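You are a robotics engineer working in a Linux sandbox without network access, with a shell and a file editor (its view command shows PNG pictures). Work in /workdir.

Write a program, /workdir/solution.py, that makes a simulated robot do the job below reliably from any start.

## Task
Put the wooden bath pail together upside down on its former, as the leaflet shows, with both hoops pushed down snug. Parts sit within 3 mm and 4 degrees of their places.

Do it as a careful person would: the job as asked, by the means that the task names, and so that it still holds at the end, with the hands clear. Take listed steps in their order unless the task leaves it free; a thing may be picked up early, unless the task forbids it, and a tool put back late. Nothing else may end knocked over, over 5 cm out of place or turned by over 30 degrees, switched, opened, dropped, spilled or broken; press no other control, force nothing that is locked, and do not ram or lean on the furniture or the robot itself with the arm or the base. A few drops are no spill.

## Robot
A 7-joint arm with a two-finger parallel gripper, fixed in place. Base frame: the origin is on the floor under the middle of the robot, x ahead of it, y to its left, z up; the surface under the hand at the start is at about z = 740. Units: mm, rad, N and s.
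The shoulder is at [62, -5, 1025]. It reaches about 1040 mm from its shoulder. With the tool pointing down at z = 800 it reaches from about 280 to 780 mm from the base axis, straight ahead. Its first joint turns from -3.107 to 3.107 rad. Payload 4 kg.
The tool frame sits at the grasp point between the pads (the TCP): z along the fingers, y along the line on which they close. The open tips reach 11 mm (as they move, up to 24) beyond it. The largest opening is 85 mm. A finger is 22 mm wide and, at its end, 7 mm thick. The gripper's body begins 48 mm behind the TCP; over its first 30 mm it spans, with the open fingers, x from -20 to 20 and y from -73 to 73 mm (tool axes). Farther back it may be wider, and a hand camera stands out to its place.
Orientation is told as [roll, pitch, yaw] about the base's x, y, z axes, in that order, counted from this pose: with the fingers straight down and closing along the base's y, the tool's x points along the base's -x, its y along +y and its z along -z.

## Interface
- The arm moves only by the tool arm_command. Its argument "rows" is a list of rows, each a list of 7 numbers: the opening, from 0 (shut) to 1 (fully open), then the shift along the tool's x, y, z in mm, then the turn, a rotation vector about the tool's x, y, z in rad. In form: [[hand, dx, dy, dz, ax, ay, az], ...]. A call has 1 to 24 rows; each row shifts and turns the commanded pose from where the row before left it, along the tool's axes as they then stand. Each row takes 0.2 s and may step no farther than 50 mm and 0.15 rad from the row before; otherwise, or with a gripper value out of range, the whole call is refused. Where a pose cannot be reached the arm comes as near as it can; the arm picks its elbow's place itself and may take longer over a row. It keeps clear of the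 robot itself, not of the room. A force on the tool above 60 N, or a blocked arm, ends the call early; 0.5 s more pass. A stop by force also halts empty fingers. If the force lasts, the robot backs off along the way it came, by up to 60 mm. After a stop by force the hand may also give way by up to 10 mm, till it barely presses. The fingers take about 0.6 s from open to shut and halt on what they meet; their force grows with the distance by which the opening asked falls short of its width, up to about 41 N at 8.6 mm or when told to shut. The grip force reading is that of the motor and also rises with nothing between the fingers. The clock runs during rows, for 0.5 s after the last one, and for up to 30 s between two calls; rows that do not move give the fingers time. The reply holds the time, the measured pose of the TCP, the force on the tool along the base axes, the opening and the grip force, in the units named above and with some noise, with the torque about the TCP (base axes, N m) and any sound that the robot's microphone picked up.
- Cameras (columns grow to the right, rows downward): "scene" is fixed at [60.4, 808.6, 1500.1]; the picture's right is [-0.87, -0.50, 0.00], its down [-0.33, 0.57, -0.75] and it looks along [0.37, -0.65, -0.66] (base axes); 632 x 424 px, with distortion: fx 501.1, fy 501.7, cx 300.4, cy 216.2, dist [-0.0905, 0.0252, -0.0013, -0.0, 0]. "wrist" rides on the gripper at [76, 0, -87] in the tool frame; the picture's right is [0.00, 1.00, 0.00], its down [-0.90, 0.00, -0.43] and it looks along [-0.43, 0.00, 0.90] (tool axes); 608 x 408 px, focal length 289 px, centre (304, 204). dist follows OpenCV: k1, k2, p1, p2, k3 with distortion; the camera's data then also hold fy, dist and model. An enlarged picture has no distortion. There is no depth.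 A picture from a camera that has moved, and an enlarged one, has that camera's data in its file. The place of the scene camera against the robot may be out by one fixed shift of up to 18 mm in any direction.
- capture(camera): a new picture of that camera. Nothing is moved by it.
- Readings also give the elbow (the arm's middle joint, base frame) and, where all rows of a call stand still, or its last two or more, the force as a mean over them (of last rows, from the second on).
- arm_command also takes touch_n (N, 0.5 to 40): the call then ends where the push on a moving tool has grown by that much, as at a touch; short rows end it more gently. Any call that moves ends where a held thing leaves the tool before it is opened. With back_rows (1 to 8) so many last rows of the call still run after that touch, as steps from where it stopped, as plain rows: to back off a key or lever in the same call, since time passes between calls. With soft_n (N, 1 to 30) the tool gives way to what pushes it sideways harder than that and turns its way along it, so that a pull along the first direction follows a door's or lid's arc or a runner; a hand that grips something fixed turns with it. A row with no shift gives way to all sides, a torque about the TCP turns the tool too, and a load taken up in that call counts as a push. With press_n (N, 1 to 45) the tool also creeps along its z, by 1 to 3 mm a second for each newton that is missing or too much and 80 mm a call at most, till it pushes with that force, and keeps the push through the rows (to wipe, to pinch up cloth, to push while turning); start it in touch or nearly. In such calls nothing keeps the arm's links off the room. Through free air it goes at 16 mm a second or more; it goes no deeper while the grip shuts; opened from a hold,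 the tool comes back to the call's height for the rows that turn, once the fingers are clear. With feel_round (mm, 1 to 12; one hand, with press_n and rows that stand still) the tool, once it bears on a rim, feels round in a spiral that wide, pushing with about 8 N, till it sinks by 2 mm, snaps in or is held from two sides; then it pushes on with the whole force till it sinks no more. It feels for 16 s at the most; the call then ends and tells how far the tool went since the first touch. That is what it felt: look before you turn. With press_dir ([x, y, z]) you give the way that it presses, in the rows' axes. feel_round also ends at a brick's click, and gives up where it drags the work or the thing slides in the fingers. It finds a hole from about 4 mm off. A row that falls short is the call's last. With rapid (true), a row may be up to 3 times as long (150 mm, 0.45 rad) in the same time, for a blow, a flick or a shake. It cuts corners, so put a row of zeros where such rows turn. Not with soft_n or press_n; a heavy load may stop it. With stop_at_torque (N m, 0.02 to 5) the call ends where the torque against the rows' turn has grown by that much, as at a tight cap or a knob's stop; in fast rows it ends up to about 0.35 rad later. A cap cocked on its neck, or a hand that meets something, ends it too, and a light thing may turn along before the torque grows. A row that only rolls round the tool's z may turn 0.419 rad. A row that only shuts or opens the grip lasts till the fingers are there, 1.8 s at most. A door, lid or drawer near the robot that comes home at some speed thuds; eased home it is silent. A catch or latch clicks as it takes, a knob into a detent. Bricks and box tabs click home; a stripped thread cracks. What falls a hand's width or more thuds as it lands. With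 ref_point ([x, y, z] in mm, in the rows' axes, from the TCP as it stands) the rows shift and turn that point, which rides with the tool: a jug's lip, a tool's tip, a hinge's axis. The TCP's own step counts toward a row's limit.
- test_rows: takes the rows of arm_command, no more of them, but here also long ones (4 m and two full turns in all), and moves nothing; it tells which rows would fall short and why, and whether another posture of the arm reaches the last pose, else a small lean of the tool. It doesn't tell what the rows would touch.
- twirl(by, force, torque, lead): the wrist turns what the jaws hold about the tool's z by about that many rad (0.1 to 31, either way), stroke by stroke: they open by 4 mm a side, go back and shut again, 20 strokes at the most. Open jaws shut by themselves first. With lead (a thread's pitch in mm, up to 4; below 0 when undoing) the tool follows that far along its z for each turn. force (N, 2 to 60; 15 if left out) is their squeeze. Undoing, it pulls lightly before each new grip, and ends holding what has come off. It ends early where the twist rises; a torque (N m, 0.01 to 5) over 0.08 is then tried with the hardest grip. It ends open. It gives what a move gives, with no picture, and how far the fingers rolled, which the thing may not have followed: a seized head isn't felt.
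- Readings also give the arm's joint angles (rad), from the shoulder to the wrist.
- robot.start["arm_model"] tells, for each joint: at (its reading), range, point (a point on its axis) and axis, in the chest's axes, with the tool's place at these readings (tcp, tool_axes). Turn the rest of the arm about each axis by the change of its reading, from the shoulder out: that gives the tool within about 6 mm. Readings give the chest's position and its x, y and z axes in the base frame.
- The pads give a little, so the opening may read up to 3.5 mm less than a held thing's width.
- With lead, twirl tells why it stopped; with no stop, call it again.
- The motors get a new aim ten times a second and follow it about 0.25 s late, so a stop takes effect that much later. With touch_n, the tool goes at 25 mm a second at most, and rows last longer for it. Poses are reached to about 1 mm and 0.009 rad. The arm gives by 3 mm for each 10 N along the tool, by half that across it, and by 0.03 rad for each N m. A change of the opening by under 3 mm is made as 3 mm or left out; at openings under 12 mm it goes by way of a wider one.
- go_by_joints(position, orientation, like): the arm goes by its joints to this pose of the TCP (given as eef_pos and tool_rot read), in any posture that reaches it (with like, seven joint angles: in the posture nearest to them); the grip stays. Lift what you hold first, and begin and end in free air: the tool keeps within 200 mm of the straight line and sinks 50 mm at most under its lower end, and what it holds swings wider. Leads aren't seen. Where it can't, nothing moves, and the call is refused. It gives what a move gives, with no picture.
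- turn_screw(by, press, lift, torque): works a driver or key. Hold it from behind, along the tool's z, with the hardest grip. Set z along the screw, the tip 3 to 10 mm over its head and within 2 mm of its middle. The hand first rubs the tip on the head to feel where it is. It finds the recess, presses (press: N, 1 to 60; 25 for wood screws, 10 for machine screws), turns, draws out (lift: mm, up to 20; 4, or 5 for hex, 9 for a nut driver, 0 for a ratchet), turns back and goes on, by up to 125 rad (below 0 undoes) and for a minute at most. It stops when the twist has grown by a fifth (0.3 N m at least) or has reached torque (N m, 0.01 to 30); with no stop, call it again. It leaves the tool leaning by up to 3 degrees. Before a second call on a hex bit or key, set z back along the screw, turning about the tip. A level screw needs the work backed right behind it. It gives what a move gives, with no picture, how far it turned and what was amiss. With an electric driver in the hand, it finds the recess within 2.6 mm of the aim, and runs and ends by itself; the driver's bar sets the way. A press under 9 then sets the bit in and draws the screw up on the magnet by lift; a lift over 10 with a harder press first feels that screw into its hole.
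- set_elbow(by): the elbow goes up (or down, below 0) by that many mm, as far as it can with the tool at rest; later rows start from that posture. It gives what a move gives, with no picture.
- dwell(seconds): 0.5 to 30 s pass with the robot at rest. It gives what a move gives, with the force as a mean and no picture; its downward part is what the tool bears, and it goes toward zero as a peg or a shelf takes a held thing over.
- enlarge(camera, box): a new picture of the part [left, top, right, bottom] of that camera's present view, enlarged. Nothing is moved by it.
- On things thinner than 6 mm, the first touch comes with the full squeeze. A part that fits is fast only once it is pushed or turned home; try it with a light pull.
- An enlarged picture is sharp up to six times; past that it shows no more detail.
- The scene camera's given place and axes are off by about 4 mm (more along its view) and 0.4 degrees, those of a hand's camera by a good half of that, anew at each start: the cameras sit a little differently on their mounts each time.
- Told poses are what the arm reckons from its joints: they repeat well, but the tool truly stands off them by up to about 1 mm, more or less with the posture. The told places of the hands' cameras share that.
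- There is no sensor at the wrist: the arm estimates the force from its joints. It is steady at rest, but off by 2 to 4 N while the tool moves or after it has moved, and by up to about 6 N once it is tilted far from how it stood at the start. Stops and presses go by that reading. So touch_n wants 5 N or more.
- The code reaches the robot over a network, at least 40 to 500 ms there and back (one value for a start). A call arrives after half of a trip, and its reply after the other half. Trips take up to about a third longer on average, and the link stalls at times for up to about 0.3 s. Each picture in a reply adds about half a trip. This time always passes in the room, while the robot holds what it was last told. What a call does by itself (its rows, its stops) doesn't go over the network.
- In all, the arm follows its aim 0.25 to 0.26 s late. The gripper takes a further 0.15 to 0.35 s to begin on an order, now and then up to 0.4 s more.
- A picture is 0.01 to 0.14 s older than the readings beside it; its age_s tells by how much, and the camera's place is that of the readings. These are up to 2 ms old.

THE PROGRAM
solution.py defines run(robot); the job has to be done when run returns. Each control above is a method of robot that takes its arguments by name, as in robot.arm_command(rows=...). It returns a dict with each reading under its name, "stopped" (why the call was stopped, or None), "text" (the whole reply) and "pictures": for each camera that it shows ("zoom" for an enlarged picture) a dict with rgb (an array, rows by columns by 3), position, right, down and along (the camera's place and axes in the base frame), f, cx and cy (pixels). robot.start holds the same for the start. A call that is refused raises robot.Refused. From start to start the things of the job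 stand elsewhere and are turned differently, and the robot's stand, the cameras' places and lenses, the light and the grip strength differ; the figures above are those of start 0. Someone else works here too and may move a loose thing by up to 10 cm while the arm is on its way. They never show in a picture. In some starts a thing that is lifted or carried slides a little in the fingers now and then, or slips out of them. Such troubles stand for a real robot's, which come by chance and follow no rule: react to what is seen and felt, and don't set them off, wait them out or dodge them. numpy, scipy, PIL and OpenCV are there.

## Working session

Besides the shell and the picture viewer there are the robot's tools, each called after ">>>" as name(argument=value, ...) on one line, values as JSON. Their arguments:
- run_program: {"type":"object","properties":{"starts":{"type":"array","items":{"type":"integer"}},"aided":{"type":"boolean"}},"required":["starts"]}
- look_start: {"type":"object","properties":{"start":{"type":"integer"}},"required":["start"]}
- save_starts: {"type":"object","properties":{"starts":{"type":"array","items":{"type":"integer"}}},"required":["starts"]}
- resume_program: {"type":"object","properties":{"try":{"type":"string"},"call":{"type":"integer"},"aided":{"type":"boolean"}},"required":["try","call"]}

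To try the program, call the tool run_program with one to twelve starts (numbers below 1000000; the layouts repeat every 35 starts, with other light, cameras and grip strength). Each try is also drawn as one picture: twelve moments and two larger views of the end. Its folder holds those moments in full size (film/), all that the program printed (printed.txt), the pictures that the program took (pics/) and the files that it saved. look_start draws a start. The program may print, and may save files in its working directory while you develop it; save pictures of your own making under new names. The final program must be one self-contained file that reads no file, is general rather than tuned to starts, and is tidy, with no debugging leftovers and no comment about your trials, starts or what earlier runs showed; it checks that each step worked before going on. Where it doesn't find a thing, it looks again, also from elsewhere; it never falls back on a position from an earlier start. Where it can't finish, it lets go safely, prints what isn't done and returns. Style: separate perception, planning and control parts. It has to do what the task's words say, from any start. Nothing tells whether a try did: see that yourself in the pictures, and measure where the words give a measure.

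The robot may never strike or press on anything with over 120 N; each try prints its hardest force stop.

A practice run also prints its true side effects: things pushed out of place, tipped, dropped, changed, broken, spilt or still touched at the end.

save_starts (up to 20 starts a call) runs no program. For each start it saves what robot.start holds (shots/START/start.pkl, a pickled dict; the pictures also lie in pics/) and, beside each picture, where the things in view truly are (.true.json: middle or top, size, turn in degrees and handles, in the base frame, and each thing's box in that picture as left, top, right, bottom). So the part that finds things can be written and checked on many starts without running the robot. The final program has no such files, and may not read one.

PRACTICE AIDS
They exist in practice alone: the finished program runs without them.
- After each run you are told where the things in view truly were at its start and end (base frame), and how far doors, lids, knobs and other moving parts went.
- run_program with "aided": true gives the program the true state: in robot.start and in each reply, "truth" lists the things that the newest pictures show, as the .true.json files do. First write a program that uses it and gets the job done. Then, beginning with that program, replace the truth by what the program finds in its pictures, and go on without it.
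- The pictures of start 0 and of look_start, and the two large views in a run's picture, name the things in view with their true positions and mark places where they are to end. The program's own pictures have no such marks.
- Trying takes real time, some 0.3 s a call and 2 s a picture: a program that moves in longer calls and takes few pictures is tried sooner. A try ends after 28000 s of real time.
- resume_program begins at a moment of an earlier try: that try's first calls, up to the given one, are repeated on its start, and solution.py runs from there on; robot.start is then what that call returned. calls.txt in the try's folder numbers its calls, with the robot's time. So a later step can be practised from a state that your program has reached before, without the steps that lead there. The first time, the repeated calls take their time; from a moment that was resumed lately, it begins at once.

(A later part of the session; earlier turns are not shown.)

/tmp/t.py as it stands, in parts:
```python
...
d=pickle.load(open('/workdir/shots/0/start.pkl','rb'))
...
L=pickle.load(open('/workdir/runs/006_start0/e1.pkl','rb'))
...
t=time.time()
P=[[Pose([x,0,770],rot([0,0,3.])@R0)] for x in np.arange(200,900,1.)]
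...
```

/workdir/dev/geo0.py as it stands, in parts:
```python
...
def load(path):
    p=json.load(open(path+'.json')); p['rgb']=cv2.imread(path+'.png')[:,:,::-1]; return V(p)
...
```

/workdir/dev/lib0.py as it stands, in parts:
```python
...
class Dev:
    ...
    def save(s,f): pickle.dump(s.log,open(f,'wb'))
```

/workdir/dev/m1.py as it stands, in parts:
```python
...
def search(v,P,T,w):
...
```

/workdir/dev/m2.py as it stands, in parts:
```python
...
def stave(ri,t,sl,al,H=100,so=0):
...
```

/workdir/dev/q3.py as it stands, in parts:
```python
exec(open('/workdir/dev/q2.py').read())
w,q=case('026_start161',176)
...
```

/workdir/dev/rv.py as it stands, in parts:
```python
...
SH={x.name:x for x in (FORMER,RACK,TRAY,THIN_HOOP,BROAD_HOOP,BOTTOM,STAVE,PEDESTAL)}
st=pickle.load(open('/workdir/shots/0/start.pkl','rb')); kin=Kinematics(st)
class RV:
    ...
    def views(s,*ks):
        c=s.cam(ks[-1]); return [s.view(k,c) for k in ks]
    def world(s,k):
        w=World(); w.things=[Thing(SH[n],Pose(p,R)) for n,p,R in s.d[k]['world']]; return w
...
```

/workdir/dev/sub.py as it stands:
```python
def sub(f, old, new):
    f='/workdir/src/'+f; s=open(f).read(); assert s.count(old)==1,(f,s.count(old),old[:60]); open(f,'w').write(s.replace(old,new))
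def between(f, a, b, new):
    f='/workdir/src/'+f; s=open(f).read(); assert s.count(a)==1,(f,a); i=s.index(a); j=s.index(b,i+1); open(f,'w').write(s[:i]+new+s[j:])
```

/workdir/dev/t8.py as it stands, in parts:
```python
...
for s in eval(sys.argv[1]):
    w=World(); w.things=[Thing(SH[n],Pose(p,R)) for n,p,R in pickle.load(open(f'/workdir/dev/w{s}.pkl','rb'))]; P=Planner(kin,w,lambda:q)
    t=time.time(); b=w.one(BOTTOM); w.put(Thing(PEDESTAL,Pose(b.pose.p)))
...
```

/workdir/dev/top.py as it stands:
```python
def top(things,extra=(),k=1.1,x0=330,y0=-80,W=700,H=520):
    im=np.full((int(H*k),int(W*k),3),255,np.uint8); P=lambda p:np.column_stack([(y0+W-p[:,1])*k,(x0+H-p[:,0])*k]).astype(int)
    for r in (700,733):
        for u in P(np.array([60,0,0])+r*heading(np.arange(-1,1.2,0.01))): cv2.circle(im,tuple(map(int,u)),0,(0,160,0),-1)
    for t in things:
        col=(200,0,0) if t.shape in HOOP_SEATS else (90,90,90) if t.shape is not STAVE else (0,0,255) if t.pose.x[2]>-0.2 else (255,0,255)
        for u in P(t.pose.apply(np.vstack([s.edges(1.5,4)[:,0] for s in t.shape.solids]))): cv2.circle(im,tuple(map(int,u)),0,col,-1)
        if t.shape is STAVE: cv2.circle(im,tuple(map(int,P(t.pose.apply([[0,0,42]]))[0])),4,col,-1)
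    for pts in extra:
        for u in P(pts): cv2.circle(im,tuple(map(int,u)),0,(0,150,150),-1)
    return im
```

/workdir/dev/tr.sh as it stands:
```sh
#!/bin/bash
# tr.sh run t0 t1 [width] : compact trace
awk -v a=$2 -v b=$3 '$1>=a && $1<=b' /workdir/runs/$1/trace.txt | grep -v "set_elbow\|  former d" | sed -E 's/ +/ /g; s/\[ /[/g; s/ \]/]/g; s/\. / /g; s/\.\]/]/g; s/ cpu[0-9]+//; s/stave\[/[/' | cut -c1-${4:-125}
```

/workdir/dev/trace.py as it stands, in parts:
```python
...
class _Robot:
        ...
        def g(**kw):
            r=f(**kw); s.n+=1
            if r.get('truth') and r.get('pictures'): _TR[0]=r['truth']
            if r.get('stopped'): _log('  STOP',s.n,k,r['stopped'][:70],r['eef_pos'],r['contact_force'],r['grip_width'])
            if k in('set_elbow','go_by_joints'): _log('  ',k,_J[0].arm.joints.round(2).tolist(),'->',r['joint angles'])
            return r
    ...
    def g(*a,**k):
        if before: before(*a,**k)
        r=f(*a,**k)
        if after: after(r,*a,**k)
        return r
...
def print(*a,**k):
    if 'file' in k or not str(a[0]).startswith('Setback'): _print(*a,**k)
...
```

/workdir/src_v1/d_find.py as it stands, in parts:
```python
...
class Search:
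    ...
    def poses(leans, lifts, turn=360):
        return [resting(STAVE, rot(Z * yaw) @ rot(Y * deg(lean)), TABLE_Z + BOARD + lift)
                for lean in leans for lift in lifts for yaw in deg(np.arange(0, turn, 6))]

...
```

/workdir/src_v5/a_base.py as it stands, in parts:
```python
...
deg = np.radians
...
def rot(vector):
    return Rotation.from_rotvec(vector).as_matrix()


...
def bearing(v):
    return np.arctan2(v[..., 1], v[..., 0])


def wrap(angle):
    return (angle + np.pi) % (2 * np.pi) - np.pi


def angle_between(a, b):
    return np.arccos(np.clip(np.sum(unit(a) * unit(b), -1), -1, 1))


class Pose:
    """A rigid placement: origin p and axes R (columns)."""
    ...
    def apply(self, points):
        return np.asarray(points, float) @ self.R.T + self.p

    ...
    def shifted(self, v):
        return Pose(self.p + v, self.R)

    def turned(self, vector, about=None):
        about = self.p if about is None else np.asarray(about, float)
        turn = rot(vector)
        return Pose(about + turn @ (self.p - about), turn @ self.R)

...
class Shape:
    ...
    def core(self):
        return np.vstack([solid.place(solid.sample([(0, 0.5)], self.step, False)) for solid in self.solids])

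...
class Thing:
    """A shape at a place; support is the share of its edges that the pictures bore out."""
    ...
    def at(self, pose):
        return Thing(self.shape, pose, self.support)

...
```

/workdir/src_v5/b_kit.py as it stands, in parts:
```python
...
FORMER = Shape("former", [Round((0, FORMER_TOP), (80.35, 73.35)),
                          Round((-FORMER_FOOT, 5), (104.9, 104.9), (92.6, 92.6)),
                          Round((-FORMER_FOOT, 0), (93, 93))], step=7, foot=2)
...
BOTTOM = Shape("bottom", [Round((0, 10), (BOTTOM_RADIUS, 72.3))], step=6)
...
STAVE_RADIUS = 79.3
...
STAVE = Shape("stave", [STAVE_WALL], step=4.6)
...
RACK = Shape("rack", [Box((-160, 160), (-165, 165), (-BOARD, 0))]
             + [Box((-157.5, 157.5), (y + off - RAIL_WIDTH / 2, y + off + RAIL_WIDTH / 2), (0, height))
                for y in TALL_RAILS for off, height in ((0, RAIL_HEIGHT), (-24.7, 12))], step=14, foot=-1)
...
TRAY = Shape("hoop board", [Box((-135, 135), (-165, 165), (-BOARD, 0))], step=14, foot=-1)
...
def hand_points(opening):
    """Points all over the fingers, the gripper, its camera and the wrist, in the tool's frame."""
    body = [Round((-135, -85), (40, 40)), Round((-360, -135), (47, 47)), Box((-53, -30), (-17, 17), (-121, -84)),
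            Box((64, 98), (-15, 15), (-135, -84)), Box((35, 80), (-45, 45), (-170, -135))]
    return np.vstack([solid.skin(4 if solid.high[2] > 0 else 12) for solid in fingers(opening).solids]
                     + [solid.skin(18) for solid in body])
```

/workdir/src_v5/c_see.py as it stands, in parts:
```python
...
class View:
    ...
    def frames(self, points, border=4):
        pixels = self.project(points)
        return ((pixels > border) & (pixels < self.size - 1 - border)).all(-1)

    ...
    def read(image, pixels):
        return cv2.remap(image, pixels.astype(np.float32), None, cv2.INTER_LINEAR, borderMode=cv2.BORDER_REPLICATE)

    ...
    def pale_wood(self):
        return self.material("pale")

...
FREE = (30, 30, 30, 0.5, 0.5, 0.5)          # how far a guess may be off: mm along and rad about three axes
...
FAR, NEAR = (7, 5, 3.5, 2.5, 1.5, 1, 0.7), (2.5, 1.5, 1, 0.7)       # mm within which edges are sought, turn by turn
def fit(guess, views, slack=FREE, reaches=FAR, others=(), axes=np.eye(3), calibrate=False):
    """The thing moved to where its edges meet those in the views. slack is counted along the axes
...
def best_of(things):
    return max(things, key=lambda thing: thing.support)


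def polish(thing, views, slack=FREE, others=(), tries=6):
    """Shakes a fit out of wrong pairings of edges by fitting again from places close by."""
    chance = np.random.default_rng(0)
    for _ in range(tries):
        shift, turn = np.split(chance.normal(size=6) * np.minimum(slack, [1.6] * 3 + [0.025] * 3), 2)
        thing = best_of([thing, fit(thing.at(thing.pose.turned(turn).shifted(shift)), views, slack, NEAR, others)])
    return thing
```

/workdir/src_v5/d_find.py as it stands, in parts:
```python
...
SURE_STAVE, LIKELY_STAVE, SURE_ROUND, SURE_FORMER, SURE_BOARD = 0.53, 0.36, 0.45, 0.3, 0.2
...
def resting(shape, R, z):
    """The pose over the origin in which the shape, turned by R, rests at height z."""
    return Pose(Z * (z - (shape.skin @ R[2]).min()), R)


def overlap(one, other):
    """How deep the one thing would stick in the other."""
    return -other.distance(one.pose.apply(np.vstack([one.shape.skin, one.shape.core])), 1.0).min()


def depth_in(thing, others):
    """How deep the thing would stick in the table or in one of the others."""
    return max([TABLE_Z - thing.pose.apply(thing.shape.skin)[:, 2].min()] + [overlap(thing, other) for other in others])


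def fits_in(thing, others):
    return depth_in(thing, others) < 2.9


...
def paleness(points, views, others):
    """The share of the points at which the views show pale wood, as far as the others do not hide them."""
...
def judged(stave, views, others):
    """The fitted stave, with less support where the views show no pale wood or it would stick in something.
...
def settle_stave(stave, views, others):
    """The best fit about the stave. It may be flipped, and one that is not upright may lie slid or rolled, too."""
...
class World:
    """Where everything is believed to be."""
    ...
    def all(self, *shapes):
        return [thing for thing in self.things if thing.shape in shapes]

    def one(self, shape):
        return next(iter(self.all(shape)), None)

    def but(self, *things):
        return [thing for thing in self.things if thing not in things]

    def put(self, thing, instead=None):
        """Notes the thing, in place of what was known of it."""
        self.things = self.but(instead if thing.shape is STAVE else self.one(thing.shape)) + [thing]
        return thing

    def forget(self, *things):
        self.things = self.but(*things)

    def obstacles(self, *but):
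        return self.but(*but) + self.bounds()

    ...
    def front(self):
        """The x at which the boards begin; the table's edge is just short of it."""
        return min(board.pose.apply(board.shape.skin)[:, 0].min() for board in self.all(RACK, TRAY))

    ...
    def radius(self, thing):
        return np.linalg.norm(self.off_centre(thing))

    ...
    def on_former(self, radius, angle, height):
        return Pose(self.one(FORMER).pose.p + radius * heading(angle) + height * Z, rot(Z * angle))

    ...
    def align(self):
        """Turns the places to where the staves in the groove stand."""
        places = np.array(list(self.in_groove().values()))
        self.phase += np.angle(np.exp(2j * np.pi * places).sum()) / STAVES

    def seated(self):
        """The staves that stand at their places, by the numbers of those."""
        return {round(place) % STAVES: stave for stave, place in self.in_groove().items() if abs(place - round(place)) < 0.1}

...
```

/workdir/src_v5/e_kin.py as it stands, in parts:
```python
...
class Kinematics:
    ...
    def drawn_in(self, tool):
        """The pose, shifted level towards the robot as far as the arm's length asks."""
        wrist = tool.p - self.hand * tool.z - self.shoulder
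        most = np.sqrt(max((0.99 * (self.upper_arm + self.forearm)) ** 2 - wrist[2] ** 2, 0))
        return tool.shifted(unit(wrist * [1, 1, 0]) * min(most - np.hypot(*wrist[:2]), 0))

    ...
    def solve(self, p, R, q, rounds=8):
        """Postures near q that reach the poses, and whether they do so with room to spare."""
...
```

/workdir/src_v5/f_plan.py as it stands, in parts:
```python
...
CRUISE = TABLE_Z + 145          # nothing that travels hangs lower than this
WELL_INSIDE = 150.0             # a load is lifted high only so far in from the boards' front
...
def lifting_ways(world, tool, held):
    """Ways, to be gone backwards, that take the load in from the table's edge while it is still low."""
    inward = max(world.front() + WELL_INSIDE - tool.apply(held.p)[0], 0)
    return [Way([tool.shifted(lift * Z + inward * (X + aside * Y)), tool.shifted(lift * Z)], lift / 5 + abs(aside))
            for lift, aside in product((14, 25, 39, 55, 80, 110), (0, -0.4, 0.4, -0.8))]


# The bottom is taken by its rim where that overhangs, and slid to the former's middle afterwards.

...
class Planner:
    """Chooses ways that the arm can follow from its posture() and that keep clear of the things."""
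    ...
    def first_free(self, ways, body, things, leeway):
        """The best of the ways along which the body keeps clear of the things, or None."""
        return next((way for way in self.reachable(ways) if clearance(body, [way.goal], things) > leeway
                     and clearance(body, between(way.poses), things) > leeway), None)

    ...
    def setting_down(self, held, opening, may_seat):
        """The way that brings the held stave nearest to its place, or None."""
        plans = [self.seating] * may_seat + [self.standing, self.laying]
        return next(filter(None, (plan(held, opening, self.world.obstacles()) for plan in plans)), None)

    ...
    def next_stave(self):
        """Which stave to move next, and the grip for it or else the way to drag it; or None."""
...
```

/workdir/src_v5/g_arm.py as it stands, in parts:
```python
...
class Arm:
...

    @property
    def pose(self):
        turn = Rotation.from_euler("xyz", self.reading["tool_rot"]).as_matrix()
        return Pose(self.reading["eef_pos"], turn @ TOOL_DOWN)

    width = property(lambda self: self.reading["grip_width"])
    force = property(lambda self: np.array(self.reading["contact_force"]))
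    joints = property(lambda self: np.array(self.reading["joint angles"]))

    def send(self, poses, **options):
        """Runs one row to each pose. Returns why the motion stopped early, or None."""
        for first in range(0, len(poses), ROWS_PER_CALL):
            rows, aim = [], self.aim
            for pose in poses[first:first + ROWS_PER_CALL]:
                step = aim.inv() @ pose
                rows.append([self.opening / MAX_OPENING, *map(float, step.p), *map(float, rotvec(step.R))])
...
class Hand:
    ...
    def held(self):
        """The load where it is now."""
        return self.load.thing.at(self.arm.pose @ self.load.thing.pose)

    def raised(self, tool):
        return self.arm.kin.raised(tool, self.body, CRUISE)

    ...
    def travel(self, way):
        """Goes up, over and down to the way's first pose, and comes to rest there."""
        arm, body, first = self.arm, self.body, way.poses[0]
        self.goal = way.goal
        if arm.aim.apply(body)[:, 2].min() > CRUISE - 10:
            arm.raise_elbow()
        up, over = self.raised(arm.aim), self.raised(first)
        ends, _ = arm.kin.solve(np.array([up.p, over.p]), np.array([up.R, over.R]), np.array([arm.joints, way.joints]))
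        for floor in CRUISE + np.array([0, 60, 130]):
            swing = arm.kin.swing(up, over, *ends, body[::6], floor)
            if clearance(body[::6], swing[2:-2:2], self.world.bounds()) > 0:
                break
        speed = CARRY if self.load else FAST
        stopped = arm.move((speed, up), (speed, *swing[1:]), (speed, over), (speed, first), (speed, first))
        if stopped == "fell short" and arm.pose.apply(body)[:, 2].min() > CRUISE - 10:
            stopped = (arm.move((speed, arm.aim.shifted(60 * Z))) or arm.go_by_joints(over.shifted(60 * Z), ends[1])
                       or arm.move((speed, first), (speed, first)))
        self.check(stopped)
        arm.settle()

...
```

```bash
cd /workdir && cat dev/rv.py; dev/tr.sh 026_start145 325 392 150 | grep  "==\|ease"; grep "== set_stave_down\|== review" runs/026_start145/trace.txt | awk '$1>430 && $1<750' | cut -c1-60 | tr '\n' ';'
```

```text
exec(open('/workdir/dev/ds.py').read()); exec(open('/workdir/dev/top.py').read())
SH={x.name:x for x in (FORMER,RACK,TRAY,THIN_HOOP,BROAD_HOOP,BOTTOM,STAVE,PEDESTAL)}
st=pickle.load(open('/workdir/shots/0/start.pkl','rb')); kin=Kinematics(st)
class RV:
    def __init__(s,run):
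        s.dir=sorted(glob.glob(f'/workdir/runs/*{run}'))[-1]; s.d=pickle.load(open(s.dir+'/views.pkl','rb'))
    def cam(s,k):
        c=Camera.__new__(Camera); e=s.d[k]['cam']; c.told=Pose(*e[:2]); c.error=Pose(*e[2:]); c.focal=289.4; c.centre=np.array([304,204]); c.size=np.array([608,408]); return c
    def view(s,k,cam=None):
        e=s.d[k]; P=Pose(*e['told'])
        return View(dict(rgb=cv2.imdecode(e['rgb'],1),f=e['f'],cx=e['c'][0]+.5,cy=e['c'][1]+.5,position=P.p,down=P.y,along=P.z),cam or s.cam(k),e['w'])
    def views(s,*ks):
        c=s.cam(ks[-1]); return [s.view(k,c) for k in ks]
    def world(s,k):
        w=World(); w.things=[Thing(SH[n],Pose(p,R)) for n,p,R in s.d[k]['world']]; return w
    def load(s,k):
        l=s.d[k]['load']; return l and Thing(SH[l[0]],Pose(*l[1:]))
    def show(s,ks,cols=3,w=500,over=True):
        ims=[]
        for k in ks:
            v=s.view(k); T=[t for t in s.world(k).things if t.shape not in (RACK,TRAY,PEDESTAL)]; l=s.load(k)
            ims.append(draw(v,(T+([l.at(v.tool@l.pose)] if l else [])) if over else [],1,s.world(k).all(RACK),crop=False))
        sheet(ims,'/workdir/v/a.png',cols,w,w*2//3,list(ks))
if __name__=='__main__' and len(sys.argv)>2 and sys.argv[0].endswith('rv.py'):
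    RV(sys.argv[1]).show(eval(sys.argv[2]),*map(int,sys.argv[3:]))
325 == move_stave call 177 pic 58
332 ease None [0 -0.1 0.1] F [1.2 -1.7 2.5]
337 == set_stave_down call 183 pic 59
347 ease None [-0.1 0.4 -0.8] F [1.4 -0.8 1.5]
348 ease None [0.3 -0.3 0.4] F [1.3 0.9 0.5]
349 ease None [0.3 -0.5 0.1] F [2 -0.8 1.4]
354 == review call 197 pic 63
365 == move_stave call 203 pic 66
375 ease None [0.3 -0.4 -0.5] F [0.2 -1 2.1]
381 == set_stave_down call 210 pic 67
390 ease None [0.3 0.7 -0.9] F [0.3 -0.2 1.5]
392 ease None [0.1 5.8 0.4] F [1.6 7.6 1.9]
392 == recover call 217 pic 69
438 == review call 242 pic 77 cpu37;463 == set_stave_down call 254 pic 81 cpu38;476 == set_stave_down call 262 pic 83 cpu39;491 == review call 271 pic 84 cpu39;516 == review call 285 pic 91 cpu42;542 == set_stave_down call 297 pic 95 cpu43;568 == review call 312 pic 100 cpu44;610 == set_stave_down call 332 pic 108 cpu48;622 == set_stave_down call 340 pic 110 cpu49;637 == review call 349 pic 111 cpu49;660 == review call 363 pic 118 cpu51;684 == set_stave_down call 375 pic 122 cpu52;696 == set_stave_down call 383 pic 124 cpu53;712 == review call 392 pic 125 cpu53;735 == review call 406 pic 132 cpu55;
```

```bash
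cd /workdir && python3 dev/rv.py 026_start145 "[59,61,62,63,64,65,118,119,120]" 3 520
```

```text
(no output)
```

View /workdir/v/a.png

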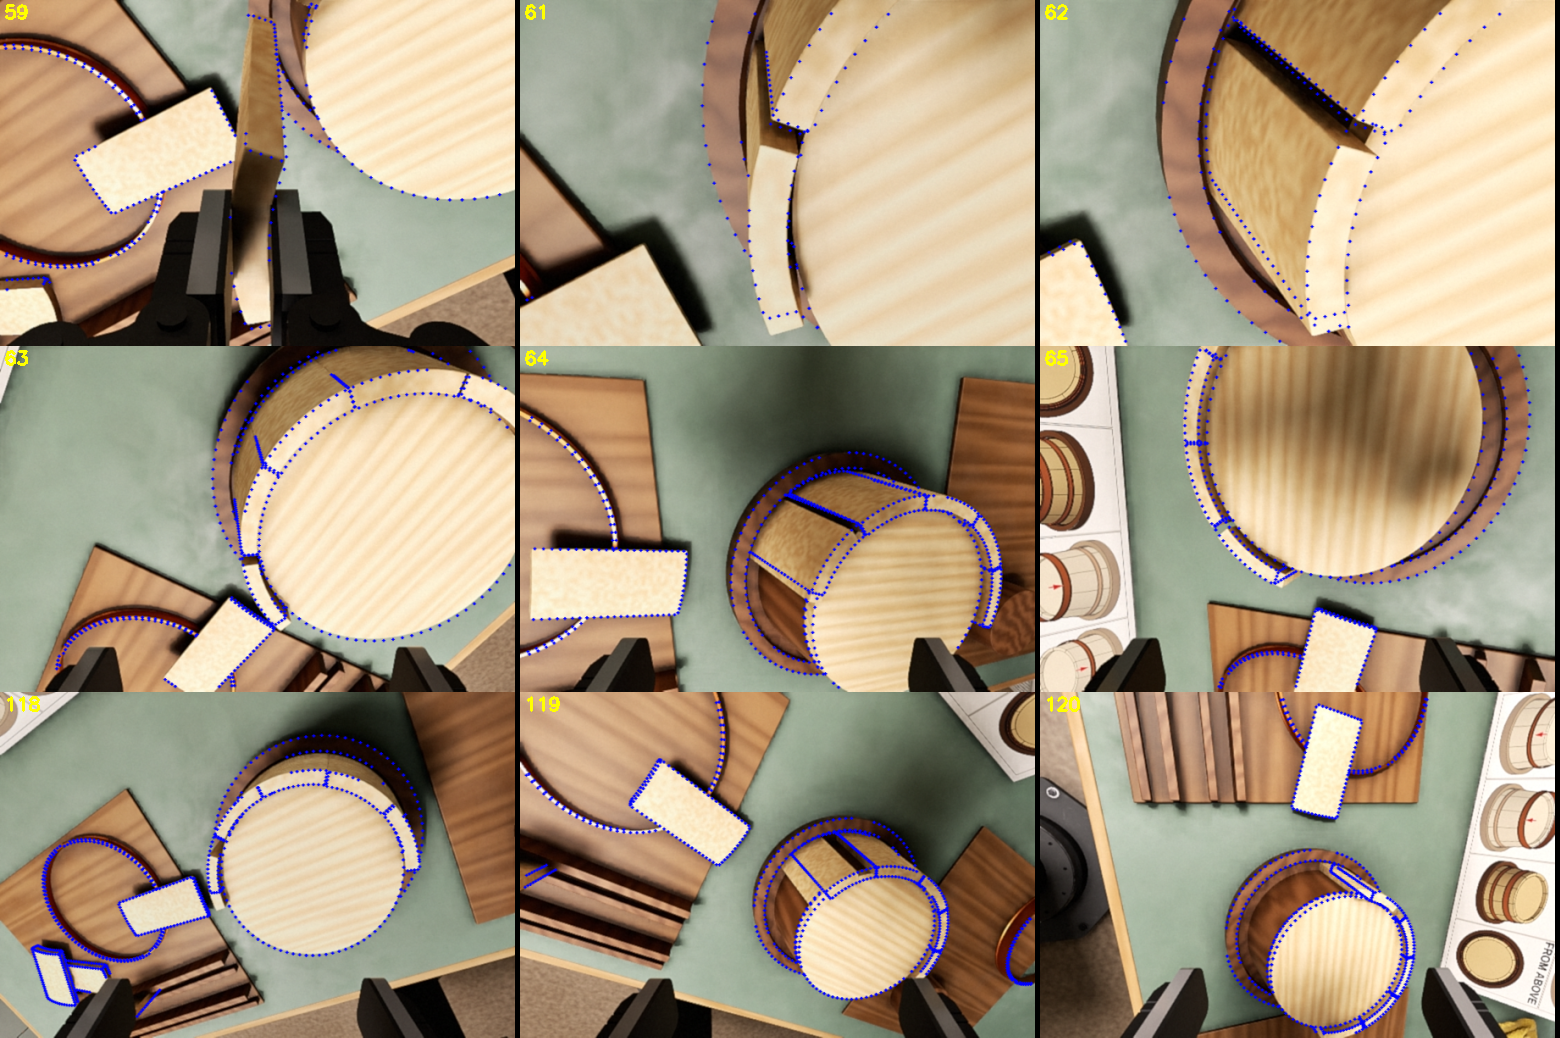

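```bash
cd /workdir && cat > /tmp/e4.py <<'E'
exec(open('/workdir/dev/sub.py').read())
between('d_find.py','def find_again(','def find_board_again','''def fit_slid(stave, views, others):
    """The best fit of an upright stave that may have slid along its groove or rail."""
    fits = [judged(fit(stave.at(stave.pose @ Pose().turned(Z * turn, -STAVE_RADIUS * X)), views, FREE, FAR[2:], others),
                   views, others) for turn in deg([0, 3, -3, 6, -6, 10, -10])]
    return max(fits, key=lambda seen: seen.support + 0.04 * (seen is fits[0]))


def find_again(stave, views, others):
    """The stave as new views show it, or None. It is believed to have moved only if that fits clearly better."""
    firm = judged(fit(stave, views, (1, 1, 0.5, 0.01, 0.01, 0.02), NEAR, others), views, others)
    free = best_of(judged(polish(fit(stave, views, FREE, reaches, others), views, FREE, others, 2), views, others)
                   for reaches in (FAR[2:], FAR))
    upright = stave.pose.z[2] > 0.99
    if not upright:
        free = best_of([free, settle_stave(free, views, others)])
    elif free.support < 0.7:
        free = best_of([free, fit_slid(stave, views, others)])
    if free.support > max(firm.support + 0.06, SURE_STAVE) and fits_in(free, others):
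        return free
    return firm if firm.support > (LIKELY_STAVE if upright else SURE_STAVE) else None


''')
E
python3 /tmp/e4.py; cat > dev/r1.py <<'E'
exec(open('/workdir/dev/rv.py').read().split("if __name__")[0])
import re
def old(stave, views, others):
    firm = judged(fit(stave, views, (1, 1, 0.5, 0.01, 0.01, 0.02), NEAR, others), views, others)
    free = judged(polish(fit(stave, views, FREE, FAR[2:], others), views, FREE, others, 2), views, others)
    if free.support > max(firm.support + 0.06, SURE_STAVE) and fits_in(free, others): return free
    return firm if firm.support > LIKELY_STAVE else None
tot=np.zeros((2,4),int)
for n in sys.argv[1:]:
    r=RV(n); L=[(l.split()[2],int(re.search(r'pic (\d+)',l)[1])) for l in open(r.dir+'/trace.txt') if ' == ' in l]
    for (a,k),(b,k2) in zip(L,L[1:]):
        if a!='review' or k2-k<3 or k>230: continue
        V=r.views(*range(k,min(k2,k+4))); w=r.world(k); w.align(); T=r.d[k]['truth']+r.d[k+1]['truth']+r.d[k+2]['truth']
        F=[t for t in T if 'former' in t['name']]; off=(w.one(FORMER).pose.p-F[0]['centre'])*[1,1,0] if F else 0
        C=np.array([t['centre'] for t in T if 'pail stave' in t['name']],float)
        for s in w.all(STAVE):
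            if s.pose.z[2]<.99 or not len(C) or sum(v.frames(s.pose.p[None],60)[0] for v in V)<len(V): continue
            o=[];c=[]
            for i,f in enumerate((old,find_again)):
                x=f(s,V,w.but(s)); e=x and np.linalg.norm(C+off-x.pose.p,axis=1).min()
                w2=World(); w2.phase=w.phase; w2.things=w.but(s)+[x]*bool(x)
                uns=x and s in w.seated().values() and x not in w2.seated().values()
                c.append(2 if x is None else 1 if e>3 else 3 if uns else 0); tot[i,c[-1]]+=1
                o.append(x and f'e{e:.1f} s{x.support:.2f} t{np.degrees(angle_between(x.pose.z,Z)):.1f}'+' UNSEAT'*bool(uns))
            if c[1] or c[0]==1: print(n,k,s.pose.p.round(),f'r{w.radius(s):.0f} e0 {np.linalg.norm(C+off-s.pose.p,axis=1).min():.1f}',o,flush=True)
print(tot)
E
(timeout 570 python3 dev/r1.py 026_start145 026_start17 026_start30 026_start111 026_start113 026_start143 > /tmp/a.txt & timeout 570 python3 dev/r1.py 026_start149 026_start150 026_start160 026_start161 026_start165 026_start169 > /tmp/b.txt; wait); cat /tmp/a.txt /tmp/b.txt | cut -c5-150
```

```text
start145 63 [613.  62. 807.] r81 e0 4.9 ['e5.4 s0.52 t1.3', 'e0.7 s0.77 t0.3']
start145 70 [477. 310. 796.] r326 e0 3.1 [None, None]
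start145 77 [613.  61. 808.] r81 e0 6.3 ['e6.6 s0.40 t1.1', 'e1.2 s0.64 t0.3 UNSEAT']
start145 91 [613.  59. 808.] r80 e0 6.6 ['e6.6 s0.42 t0.9', 'e0.4 s0.70 t0.3 UNSEAT']
start145 100 [477. 310. 798.] r327 e0 6.5 [None, None]
start145 118 [612.  57. 808.] r79 e0 16.0 ['e15.6 s0.44 t1.0', 'e0.8 s0.71 t0.6 UNSEAT']
start145 132 [612.  58. 808.] r80 e0 21.9 [None, None]
start145 141 [477. 394. 797.] r410 e0 3.8 [None, None]
start145 168 [477. 394. 796.] r411 e0 3.9 [None, None]
start145 191 [477. 415. 797.] r431 e0 4.0 [None, None]
start17 87 [477. 437. 797.] r448 e0 3.8 [None, None]
6   4   8   0]
8   0   7   3]]
start149 111 [412. 311. 797.] r356 e0 3.1 [None, None]
start149 154 [412. 311. 797.] r356 e0 3.5 [None, None]
start150 131 [529. 392. 796.] r447 e0 4.7 [None, None]
start160 89 [614. 142. 808.] r80 e0 1.4 [None, None]
start160 97 [572. 425. 797.] r365 e0 2.3 [None, None]
start161 120 [539. 262. 797.] r315 e0 3.7 [None, None]
start169 115 [486. 472. 796.] r319 e0 4.5 [None, None]
7   0  12   0]
2   0   7   0]]
```

```bash
cd /workdir && tail -n2 /tmp/a.txt /tmp/b.txt; cat > /tmp/d.py <<'E'
exec(open('/workdir/dev/rv.py').read().split("if __name__")[0])
for n,k,p in [('026_start145',141,(477,394)),('026_start145',70,(477,310)),('026_start150',131,(529,392)),('026_start160',89,(614,142))]:
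    r=RV(n); V=r.views(k,k+1,k+2); w=r.world(k); s=min(w.all(STAVE),key=lambda s:np.linalg.norm(s.pose.p[:2]-p)); o=w.but(s)
    x=fit(s,V,FREE,FAR,o); print(x.pose.p,x.support,judged(x,V,o).support,[(t.shape.name,round(overlap(x,t),1)) for t in o if overlap(x,t)>0],paleness(x.pose.apply(STAVE.core[::5]),V,o))
    x=polish(x,V,FREE,o,2); print('  ',x.pose.p,x.support,judged(x,V,o).support)
E
python3 /tmp/d.py
```

```text
==> /tmp/a.txt <==
[[116   4   8   0]
 [118   0   7   3]]

==> /tmp/b.txt <==
[[147   0  12   0]
 [152   0   7   0]]
[479.08 394.42 794.71] 0.2679459544712814 0.0856948328496015 [('rack', np.float64(3.0))] 0.7287534408475648
   [478.54 394.56 794.16] 0.2860637853211578 0.10821362426096023
[480.47 310.08 804.24] 0.3542274493154329 0.1678273316963344 [('rack', np.float64(3.1))] 0.7456106604455844
   [480.77 310.01 804.25] 0.359686904937728 0.11982709837934083
[530.94 391.47 805.58] 0.31436731933213474 0.1681109932460668 [('rack', np.float64(2.7))] 0.87468464263733
   [534.76 390.6  798.39] 0.4088929594451704 0.1929277074772882
[613.8  142.59 807.46] 0.6272014610781915 0.3539174350060534 [('former', np.float64(0.7)), ('stave', np.float64(0.1))] 0.3103541706020712
   [613.8  142.59 807.46] 0.6272014610781915 0.3539174350060534
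```

```bash
cd /workdir && cat > /tmp/d.py <<'E'
exec(open('/workdir/dev/rv.py').read().split("if __name__")[0])
r=RV('026_start160'); V=r.views(89,90,91)
ims=[v.colour.astype(np.uint8) for v in V]+[np.dstack([255*v.pale_wood[...,0]]*3).astype(np.uint8) for v in V]
from PIL import Image
Image.fromarray(np.vstack([np.hstack([cv2.resize(i,(480,320)) for i in ims[k:k+3]]) for k in (0,3)])).save('v/a.png')
E
python3 /tmp/d.py; grep -A14 "== review call [0-9]* pic 89" runs/026_start160/trace.txt | cut -c1-150
```

```text
508 == review call 285 pic 89 cpu62
516   put stave[567.1 128.1 807.8] t0.9 s0.63 r80.1 y126 |e[-0.9 -0.9 -0.2] t0 y125
516   put stave[537.2  87.3 809.4] t4.3 s0.62 r79.5 y162 |e[ 0.2  0.3 -0.6] t4 y163
516 == move_stave call 291 pic 92 cpu62
516 == review call 291 pic 92 cpu63
528   put stave[433.5 139.2 746.3] t94.8 s0.67 y86 hollow |e[-0.5  0.2  0.3] t95 y88
528 == move_stave call 297 pic 95 cpu65
536   confirm stave[433.8 139.  746.2] t94.6 s0.67 y88 hollow |e[-0.2  0.   0.2] t95 y88 d [ 0.3 -0.1 -0.1]
536   take open63 w52.0 cost2.6 z [  1.  29. -96.] at [-17.9   0.   10.1]
539   ease None [ 0.1 -0.1  0. ] F [-0.5 -2.   1.7]
545   holding 51.6 51.6
545 == set_stave_down call 303 pic 96 cpu67
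551   inhand stave[578.  424.6 885.7] t2.3 s0.84 y-1 |e[-1.   0.6 -0.3] t3 y-1 d [ 0.5 -0.1  0.2] [-0.1 -0.1  0.1]
556   ease None [-0.3  0.  -0.7] F [ 1.3 -0.1 -0.7]
557   ease None [0.4 0.4 0.3] F [ 1.8  1.  -0.5]
```

View /workdir/v/a.png

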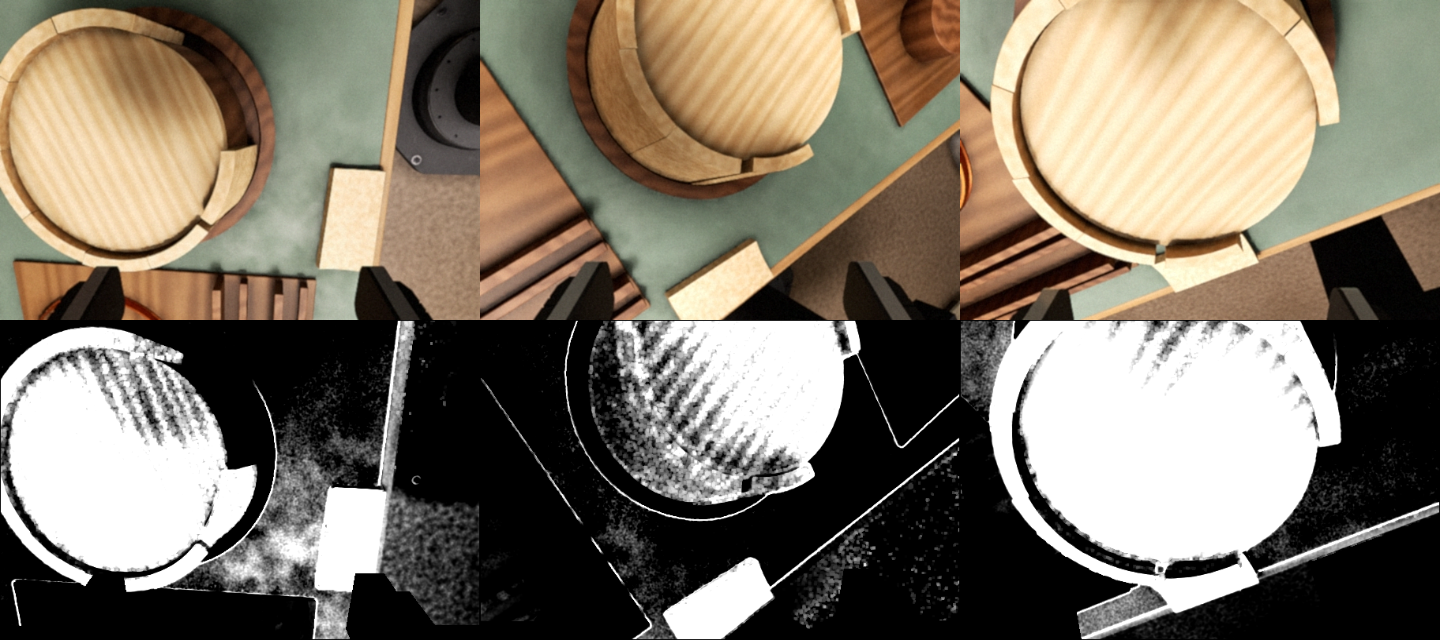

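```bash
cd /workdir && cat > /tmp/e5.py <<'E'
exec(open('/workdir/dev/sub.py').read())
between('d_find.py','def fit_slid(','def find_board_again','''def fit_shaken(stave, views, others):
    """The best fit of an upright stave that may have slid along its groove or rail, or come to lean a little."""
    slides = [Pose().turned(Z * turn, -STAVE_RADIUS * X) for turn in deg([3, -3, 6, -6, 10, -10])]
    leans = [Pose().turned(Y * turn, -50 * Z) for turn in deg([3, -3, 6, -6])]
    return best_of(judged(fit(stave.at(stave.pose @ move), views, FREE, FAR[2:], others), views, others)
                   for move in slides + leans)


def find_again(stave, views, others):
    """The stave as new views show it, or None. It is believed to have moved only if that fits clearly better."""
    firm = judged(fit(stave, views, (1, 1, 0.5, 0.01, 0.01, 0.02), NEAR, others), views, others)
    free = judged(polish(fit(stave, views, FREE, FAR[2:], others), views, FREE, others, 2), views, others)
    upright = stave.pose.z[2] > 0.99
    if not upright or free.support < 0.7:
        free = best_of([free, fit_shaken(stave, views, others) if upright else settle_stave(free, views, others)])
    if free.support > max(firm.support + 0.06, SURE_STAVE) and fits_in(free, others):
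        return free
    return firm if firm.support > (LIKELY_STAVE if upright else SURE_STAVE) else None


''')
sub('f_plan.py','''# The bottom is taken by its rim''','''def kept_inside(world, kin, poses, held):
    """The tool's poses, shifted so that the load does not swing out towards the table's edge between the ends."""
    x = np.array([pose.apply(held.p)[0] for pose in poses])
    least = np.minimum(np.linspace(x[0], x[-1], len(x)), world.front() + WELL_INSIDE)
    return [kin.drawn_in(pose.shifted(short * X)) if short > 0 else pose for pose, short in zip(poses, least - x)]


# The bottom is taken by its rim''')
sub('g_arm.py','''            swing = arm.kin.swing(up, over, *ends, body[::6], floor)
''','''            swing = arm.kin.swing(up, over, *ends, body[::6], floor)
            if self.load:
                swing = kept_inside(self.world, arm.kin, swing, self.load.thing.pose)
''')
E
python3 /tmp/e5.py; cat > dev/q4.py <<'E'
# random lying staves: is the shifted swing feasible?
exec(open('/workdir/dev/q2.py').read())
rng=np.random.default_rng(int(sys.argv[1])); n=0
def track(sw,q):
    Q=[q]; bad=0
    for p in sw:
        q,ok=kin.solve(p.p[None],p.R[None],Q[-1][None]); Q.append(q[0]); bad+=not ok[0]
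    Q=np.array(Q); return bad,np.abs(np.diff(Q,axis=0)).max(),Q[-1]
while n<60:
    s=rng.choice([3,5,9,10,20,21,25,26,33,18,19])
    w=World(); w.things=[Thing(SH[a],Pose(p,R)) for a,p,R in pickle.load(open(f'/workdir/dev/w{s}.pkl','rb')) if a not in('stave','bottom')]
    w.put(Thing(BOTTOM,w.on_former(0,0,80))); f=w.front(); R=w.one(RACK).pose.p
    x=Thing(STAVE,resting(STAVE,rot(Z*rng.uniform(0,7))@rot(Y*deg(rng.choice([95,-85]))),740).shifted([f+rng.uniform(0,280),R[1]+rng.uniform(-420,200),0]))
    if depth_in(x,w.things)>0.1: x.pose=x.pose.shifted(6*Z)
    if depth_in(x,w.things)>0.1: continue
    w.put(x); q=np.array(st['joint angles']); P=Planner(kin,w,lambda:q); r=P.next_stave()
    if not r or isinstance(r[1],Way): continue
    n+=1; g=r[1]; q=g.way.joints; w.forget(x); way=P.setting_down(g.held,g.opening,True)
    body=np.vstack([hand_points(round(g.width)),g.held.apply(STAVE.skin)])
    L=P.first_free(lifting_ways(w,g.way.goal,g.held),body,w.obstacles(),6); start=L.poses[0] if L else g.way.goal
    up,over=kin.raised(start,body,CRUISE),kin.raised(way.poses[0],body,CRUISE)
    ends,_=kin.solve(np.array([up.p,over.p]),np.array([up.R,over.R]),np.array([g.way.joints,way.joints]))
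    sw=kin.swing(up,over,*ends,body[::6],CRUISE); s2=kept_inside(w,kin,sw,g.held)
    a,b=[np.array([p.apply(g.held.p)[0] for p in S])-f for S in (sw,s2)]
    t1,t2=track(sw,ends[0]),track(s2,ends[0])
    if (b-a).max()>70 or t2[0] or not L or t2[1]>0.25: print(s,x.pose.p[:2].round(),'L' if L else '-',f'{a[0]:.0f}/{a.min():.0f}/{a[-1]:.0f} -> {b.min():.0f} shift {(b-a).max():.0f} bad {t1[0]} {t2[0]} step {t1[1]:.2f} {t2[1]:.2f} end {np.abs(t2[2]-ends[1]).max():.2f}')
E
(python3 dev/q4.py 1 > /tmp/a.txt & python3 dev/q4.py 2 > /tmp/b.txt; wait); cat /tmp/a.txt /tmp/b.txt
```

```text
21 [462. -14.] - 36/36/237 -> 36 shift 0 bad 0 0 step 0.03 0.03 end 0.11
3 [408.  93.] - 18/18/210 -> 18 shift 0 bad 0 0 step 0.04 0.04 end 0.15
26 [454. 115.] - 26/6/88 -> 26 shift 36 bad 0 0 step 0.05 0.05 end 0.07
20 [457.  42.] - 1/1/217 -> 1 shift 0 bad 0 0 step 0.03 0.03 end 0.03
5 [602. 251.] L 212/59/82 -> 82 shift 91 bad 0 0 step 0.07 0.07 end 0.16
21 [ 452. -108.] L 150/45/107 -> 107 shift 92 bad 0 0 step 0.08 0.08 end 0.12
26 [445. 114.] - 17/-8/89 -> 17 shift 44 bad 0 0 step 0.05 0.05 end 0.08
19 [496.  64.] - 18/18/91 -> 18 shift 0 bad 0 0 step 0.12 0.12 end 0.33
18 [608. 161.] L 168/63/82 -> 82 shift 76 bad 0 0 step 0.07 0.07 end 0.22
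10 [447.  43.] L 150/50/119 -> 119 shift 90 bad 0 0 step 0.07 0.08 end 0.22
20 [463. 141.] - 6/-56/89 -> 6 shift 86 bad 0 0 step 0.07 0.07 end 0.14
5 [394.  11.] - 3/3/82 -> 3 shift 0 bad 0 0 step 0.09 0.09 end 0.23
19 [512. 138.] L 150/48/123 -> 123 shift 92 bad 0 0 step 0.10 0.10 end 0.50
18 [ 640. -107.] L 200/67/82 -> 82 shift 81 bad 0 0 step 0.07 0.07 end 0.07
```

```bash
cd /workdir && dev/tr.sh 026_start17 690 830 150 | grep -v "overview\|put rack\|hoop board" | head -40; echo; dev/tr.sh 026_start30 515 575 150 | head -40
```

```text
701 put [569.9 -81.9 807.8] t0.1 s0.78 r79.3 y-90 |e[-1.1 0.1 -0.2] t0 y-90
701 put [616.4 -66.9 807.7] t0.2 s0.74 r79.3 y-54 |e[-0.6 0.1 -0.3] t0 y-54
701 put [645.4 -27.9 807.6] t0.1 s0.83 r79.5 y-19 |e[-0.6 0.1 -0.4] t0 y-19
701 put [646.1 20.8 807.7] t0.5 s0.82 r79.7 y18 |e[0.1 -1.2 -0.3] t0 y18
701 put [616.5 61.6 807.4] t0.2 s0.83 r79.4 y54 |e[-0.5 0.6 -0.6] t0 y54
701 put [571.4 76.7 807.7] t0.7 s0.75 r79.4 y90 |e[1.4 0.7 -0.3] t0 y90
701 put [524.6 61.7 807.5] t0.2 s0.80 r78.7 y126 |e[0.6 0.7 -0.5] t0 y126
701 put [495.4 22.9 808.1] t0.2 s0.79 r78.8 y161 |e[0.4 0.9 0.1] t0 y162
701 put [495.6 -27 807.4] t1.3 s0.74 r78.2 y-161 |e[0.6 -0 -0.6] t0 y-162
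701 put [524.3 -67.1 807.6] t0.4 s0.89 r78.9 y-126 |e[-0.7 -0.1 -0.4] t0 y-126
701 == take_round call 353 pic 103
701 == locate call 353 pic 103
714 put thin hoop[621.2 270.2 746.2] t0.2 s0.81 |e[0.2 0.2 0.2] t0 y-90
719 confirm thin hoop[621.3 270.6 746.3] t0.1 s0.81 |e[0.3 0.6 0.3] t0 y-90 d [0.1 0.3 0.1]
719 take open22 w3.5 cost0.1 z [9 -0 -100] at [87 0 26.9]
723 ease None [-0.1 0.1 -0.1] F [0.8 -1.2 -0.1]
730 SETBACK the jaws missed the thin hoop
730 == recover call 366 pic 107
731 == check_boards call 367 pic 107
746 == look_ring_over call 375 pic 111
746 == review call 375 pic 111
763 put [570.1 -82 807.7] t0.1 s0.71 r79.2 y-90 |e[-0.9 0 -0.3] t0 y-90
763 put [616.5 -66.9 807.6] t0.2 s0.74 r79.1 y-54 |e[-0.5 0.1 -0.4] t0 y-54
763 put [645.4 -27.8 807.7] t0.2 s0.80 r79.2 y-19 |e[-0.6 0.2 -0.3] t0 y-19
763 put [646 20.7 807.8] t0.4 s0.83 r79.4 y17 |e[0 -1.3 -0.2] t0 y18
763 put [617.7 60.9 807.9] t1.1 s0.84 r79.4 y54 |e[0.7 -0.1 -0.1] t0 y54
763 put [571.3 76.5 807.7] t0.3 s0.75 r79.3 y90 |e[1.3 0.5 -0.3] t0 y90
763 put [523.7 61.3 807.6] t0.1 s0.76 r79.1 y126 |e[-0.3 0.3 -0.4] t0 y126
763 put [495.2 22.9 808.1] t0.3 s0.85 r79.2 y161 |e[0.2 0.9 0.1] t0 y162
763 put [495.5 -27.1 807.5] t1.2 s0.79 r78.5 y-161 |e[0.5 -0.1 -0.5] t0 y-162
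763 put [524.8 -67 807.7] t0.0 s0.82 r78.6 y-126 |e[-0.2 -0 -0.3] t0 y-126
763 == take_round call 383 pic 115
763 == locate call 383 pic 115
776 put thin hoop[587.6 354.8 745.9] t0.2 s0.80 |e[-0.4 -0.3 -0.1] t0 y-92
791 put thin hoop[587.6 355.1 746.2] t0.1 s0.82 |e[-0.4 0.1 0.2] t0 y-92
791 == check_boards call 395 pic 121
810 == take_round call 404 pic 125
810 == locate call 404 pic 125
829 put thin hoop[587.7 355 746.1] t0.1 s0.81 |e[-0.3 0 0.1] t0 y-92

518 put rack[650.6 270.6 746] t0.0 s0.37
518 put [693.8 238.5 752.4] t85.2 s0.87 y62 up |e[-0.2 -1.5 0.4] t85 y60
518 == move_stave call 282 pic 85
523 confirm [693.7 238.1 752.2] t85.0 s0.87 y62 up |e[-0.3 -1.9 0.2] t85 y60 d [-0 -0.4 -0.2]
523 take open63 w52.0 cost0.4 z [21 35 -91] at [16.1 -0 14]
527 ease None [0 -0.8 -0] F [2.3 -1.4 0.7]
532 holding 52.0 52.0
532 == set_stave_down call 288 pic 86
537 inhand [569.1 274.1 885.6] t1.9 s0.80 y177 |e[1.1 -1.9 0.6] t2 y177 d [-0.2 0.3 1.7] [0.2 -0 -0.2]
543 ease None [-0.3 0.2 -0] F [4.5 -1 -1.4]
544 ease None [0.7 0.8 0.2] F [4.2 -2.9 -0.4]
546 ease None [3.4 0.6 6.7] F [5.7 -2.3 9.3]
546 SETBACK something is in the way
546 == recover call 295 pic 87
548 == set_stave_down call 296 pic 87
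550 inhand [565.3 295.2 886.9] t2.8 s0.52 y177 |e[-3.7 -1.8 -5.1] t3 y178 d [0.4 -0.4 -2.8] [-0.3 -0.6 0.8]
556 ease None [-0.1 0.7 0] F [4.9 -0.1 -0.6]
557 ease None [0.1 -0.2 0.1] F [1.2 -0.6 0.2]
558 ease None [2.9 -0.8 6.2] F [6.5 -2.7 7.5]
558 SETBACK something is in the way
558 == recover call 303 pic 88
561 == set_stave_down call 304 pic 88
563 inhand [566.2 253.5 887.7] t2.1 s0.56 y177 |e[-2.8 -1.5 -4.3] t7 y178 d [-1.4 0.3 0.1] [-0.6 3.8 0.4]
569 ease None [0.5 0.9 0.2] F [1.5 -1.9 -1.8]
570 ease None [0 -0.1 1] F [2.3 -1.8 -2.6]
570 STOP 311 arm_command stopped in row 4: the held thing left the tool; the commanded pose is [555.8, 255.5, 808.8] [2.9, -1.2, 0.1] 45.1
571 SETBACK the stave slipped out of the fingers
571 == recover call 311 pic 89
574 == check_boards call 312 pic 89
574 == overview call 312 pic 89
```

```bash
cd /workdir && cat > dev/b1.py <<'E'
exec(open('/workdir/dev/rv.py').read().split("if __name__")[0])
import os
B=pickle.load(open('/workdir/dev/boards.pkl','rb')) if os.path.exists('/workdir/dev/boards.pkl') else {}
for d in sorted(glob.glob('/workdir/runs/*/views.pkl')):
    n=d.split('/')[-2]
    if n in B or n<'020': continue
    r=RV(n); T={}
    for e in r.d[:40]:
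        for t in e['truth']: T.setdefault(t['name'],t)
    if not T: continue
    L=[l for l in open(r.dir+'/trace.txt') if '== review' in l]; k=int(L[0].split('pic')[1].split()[0])
    r.d=r.d[:k+5]; B[n]=(r.d,k,T)
pickle.dump(B,open('/workdir/dev/boards.pkl','wb'))
for n,(d,k,T) in B.items():
    r=RV.__new__(RV); r.d=d; w=r.world(k+4); o=[n]
    for S,name in ((RACK,'stave rack'),(TRAY,'hoop board')):
        t=T.get(name); b=w.one(S); o.append(t and f"{(b.pose.p-t['centre'])[:2].round()} {np.degrees(wrap(2*(bearing(b.pose.x)-deg(t['yaw']))))/2:.1f}")
    print(*o)
E
python3 dev/b1.py
```

```text
Traceback (most recent call last):
  File "/workdir/dev/b1.py", line 11, in <module>
    L=[l for l in open(r.dir+'/trace.txt') if '== review' in l]; k=int(L[0].split('pic')[1].split()[0])
                                                                       ~^^^
IndexError: list index out of range
```

```bash
cd /workdir && sed -i "s/n<'020'/n<'024'/" dev/b1.py && python3 dev/b1.py; ls runs/*/views.pkl | wc -l; ls runs/*/views.pkl | cut -d/ -f2 | cut -c1-3 | uniq -c; ls dev/sets | wc -l; cat dev/s2.py | head -30
```

```text
024_start12 [0. 0.] -0.1 [0. 1.] 0.2
024_start14 [ 1. -0.] -0.5 [-0.  1.] -0.1
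024_start34 [-0. -1.] -0.1 [-1. -1.] 0.0
025_start106 [ 1. -1.] -0.1 [ 0. -0.] -0.5
025_start107 [-1. -0.] -0.4 [-1.  1.] 0.3
025_start109 [ 2. -1.] 0.2 [-0. -1.] -0.3
025_start111 [-1.  0.] -0.3 [-1.  1.] -0.0
025_start113 [-1.  0.] 0.4 [-38.   0.] -0.0
025_start117 [ 0. -1.] -0.1 [-1. -0.] 0.1
025_start119 [ 1. -1.] -0.5 [ 1. -0.] -0.1
025_start122 [ 0. -0.] -0.1 [-1.  1.] -0.2
025_start129 [0. 0.] -0.3 [-1.  1.] 0.4
025_start135 [ 1. -0.] 0.4 [ 1. -0.] -0.5
025_start136 [-0.  0.] 0.0 [0. 1.] 0.5
025_start139 [1. 0.] -0.0 [1. 1.] 0.1
026_start111 [-1.  0.] -0.3 [-1. -0.] 0.1
026_start113 [-1.  0.] 0.5 [-1.  0.] 0.0
026_start143 [-0.  1.] 0.1 [-0.  2.] -0.0
026_start145 [ 0. -0.] 0.1 [-0. -0.] 0.2
026_start149 [ 1. -0.] 0.0 [0. 1.] 0.0
026_start150 [1. 0.] -0.3 [ 2. -1.] -0.4
026_start160 [1. 0.] 0.3 [-0. -0.] -0.4
026_start161 [-0. -1.] 0.2 [-27.   0.] 0.1
026_start165 [1. 1.] -0.4 [-1.  2.] 0.1
026_start169 [ 1. -1.] -0.1 [ 1. -1.] 0.3
026_start17 [1. 0.] -0.0 [-0.  0.] -0.1
026_start30 [ 1. -0.] 0.4 [-2. -0.] -0.6
56
      1 016
      4 017
     12 018
      1 019
      1 020
      5 021
      2 022
      3 023
      3 024
     12 025
     12 026
24
exec(open('/workdir/dev/s1.py').read())
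for f in sorted(glob.glob('/workdir/dev/sets/*.pkl'))[int(sys.argv[1]):]:
    r2=SET(f,'rack'); r=SET(f,'survey'); cam=r2.cam(0); V=[r.view(k,cam) for k in range(4)]; w=r2.world(0); R=truths(r.d+r2.d,'rack')[0]
    o=[w.one(FORMER)]; g=Thing(RACK,Pose([*R['centre'][:2],746],rot(Z*deg(R['yaw']))))
    F=[fit(g.at(g.pose.turned(Z*q)),V,ON_TOP,FAR,o) for q in deg([0,90,180,270])]
    P=[pale(np.vstack([(x.pose@pl).apply(TOP) for pl in RACK_PLACES]),V,o) for x in F]
    b=find_board(RACK,V,TABLE_MIDDLE,TABLE_HALF,o); d=b.pose.gap(g.pose)
    print(f.split('/')[-1][:-4],np.array([x.support for x in F]),np.array(P),f'{b.support:.2f} {d[0]:.1f} {np.degrees(d[1]):.1f}')
```

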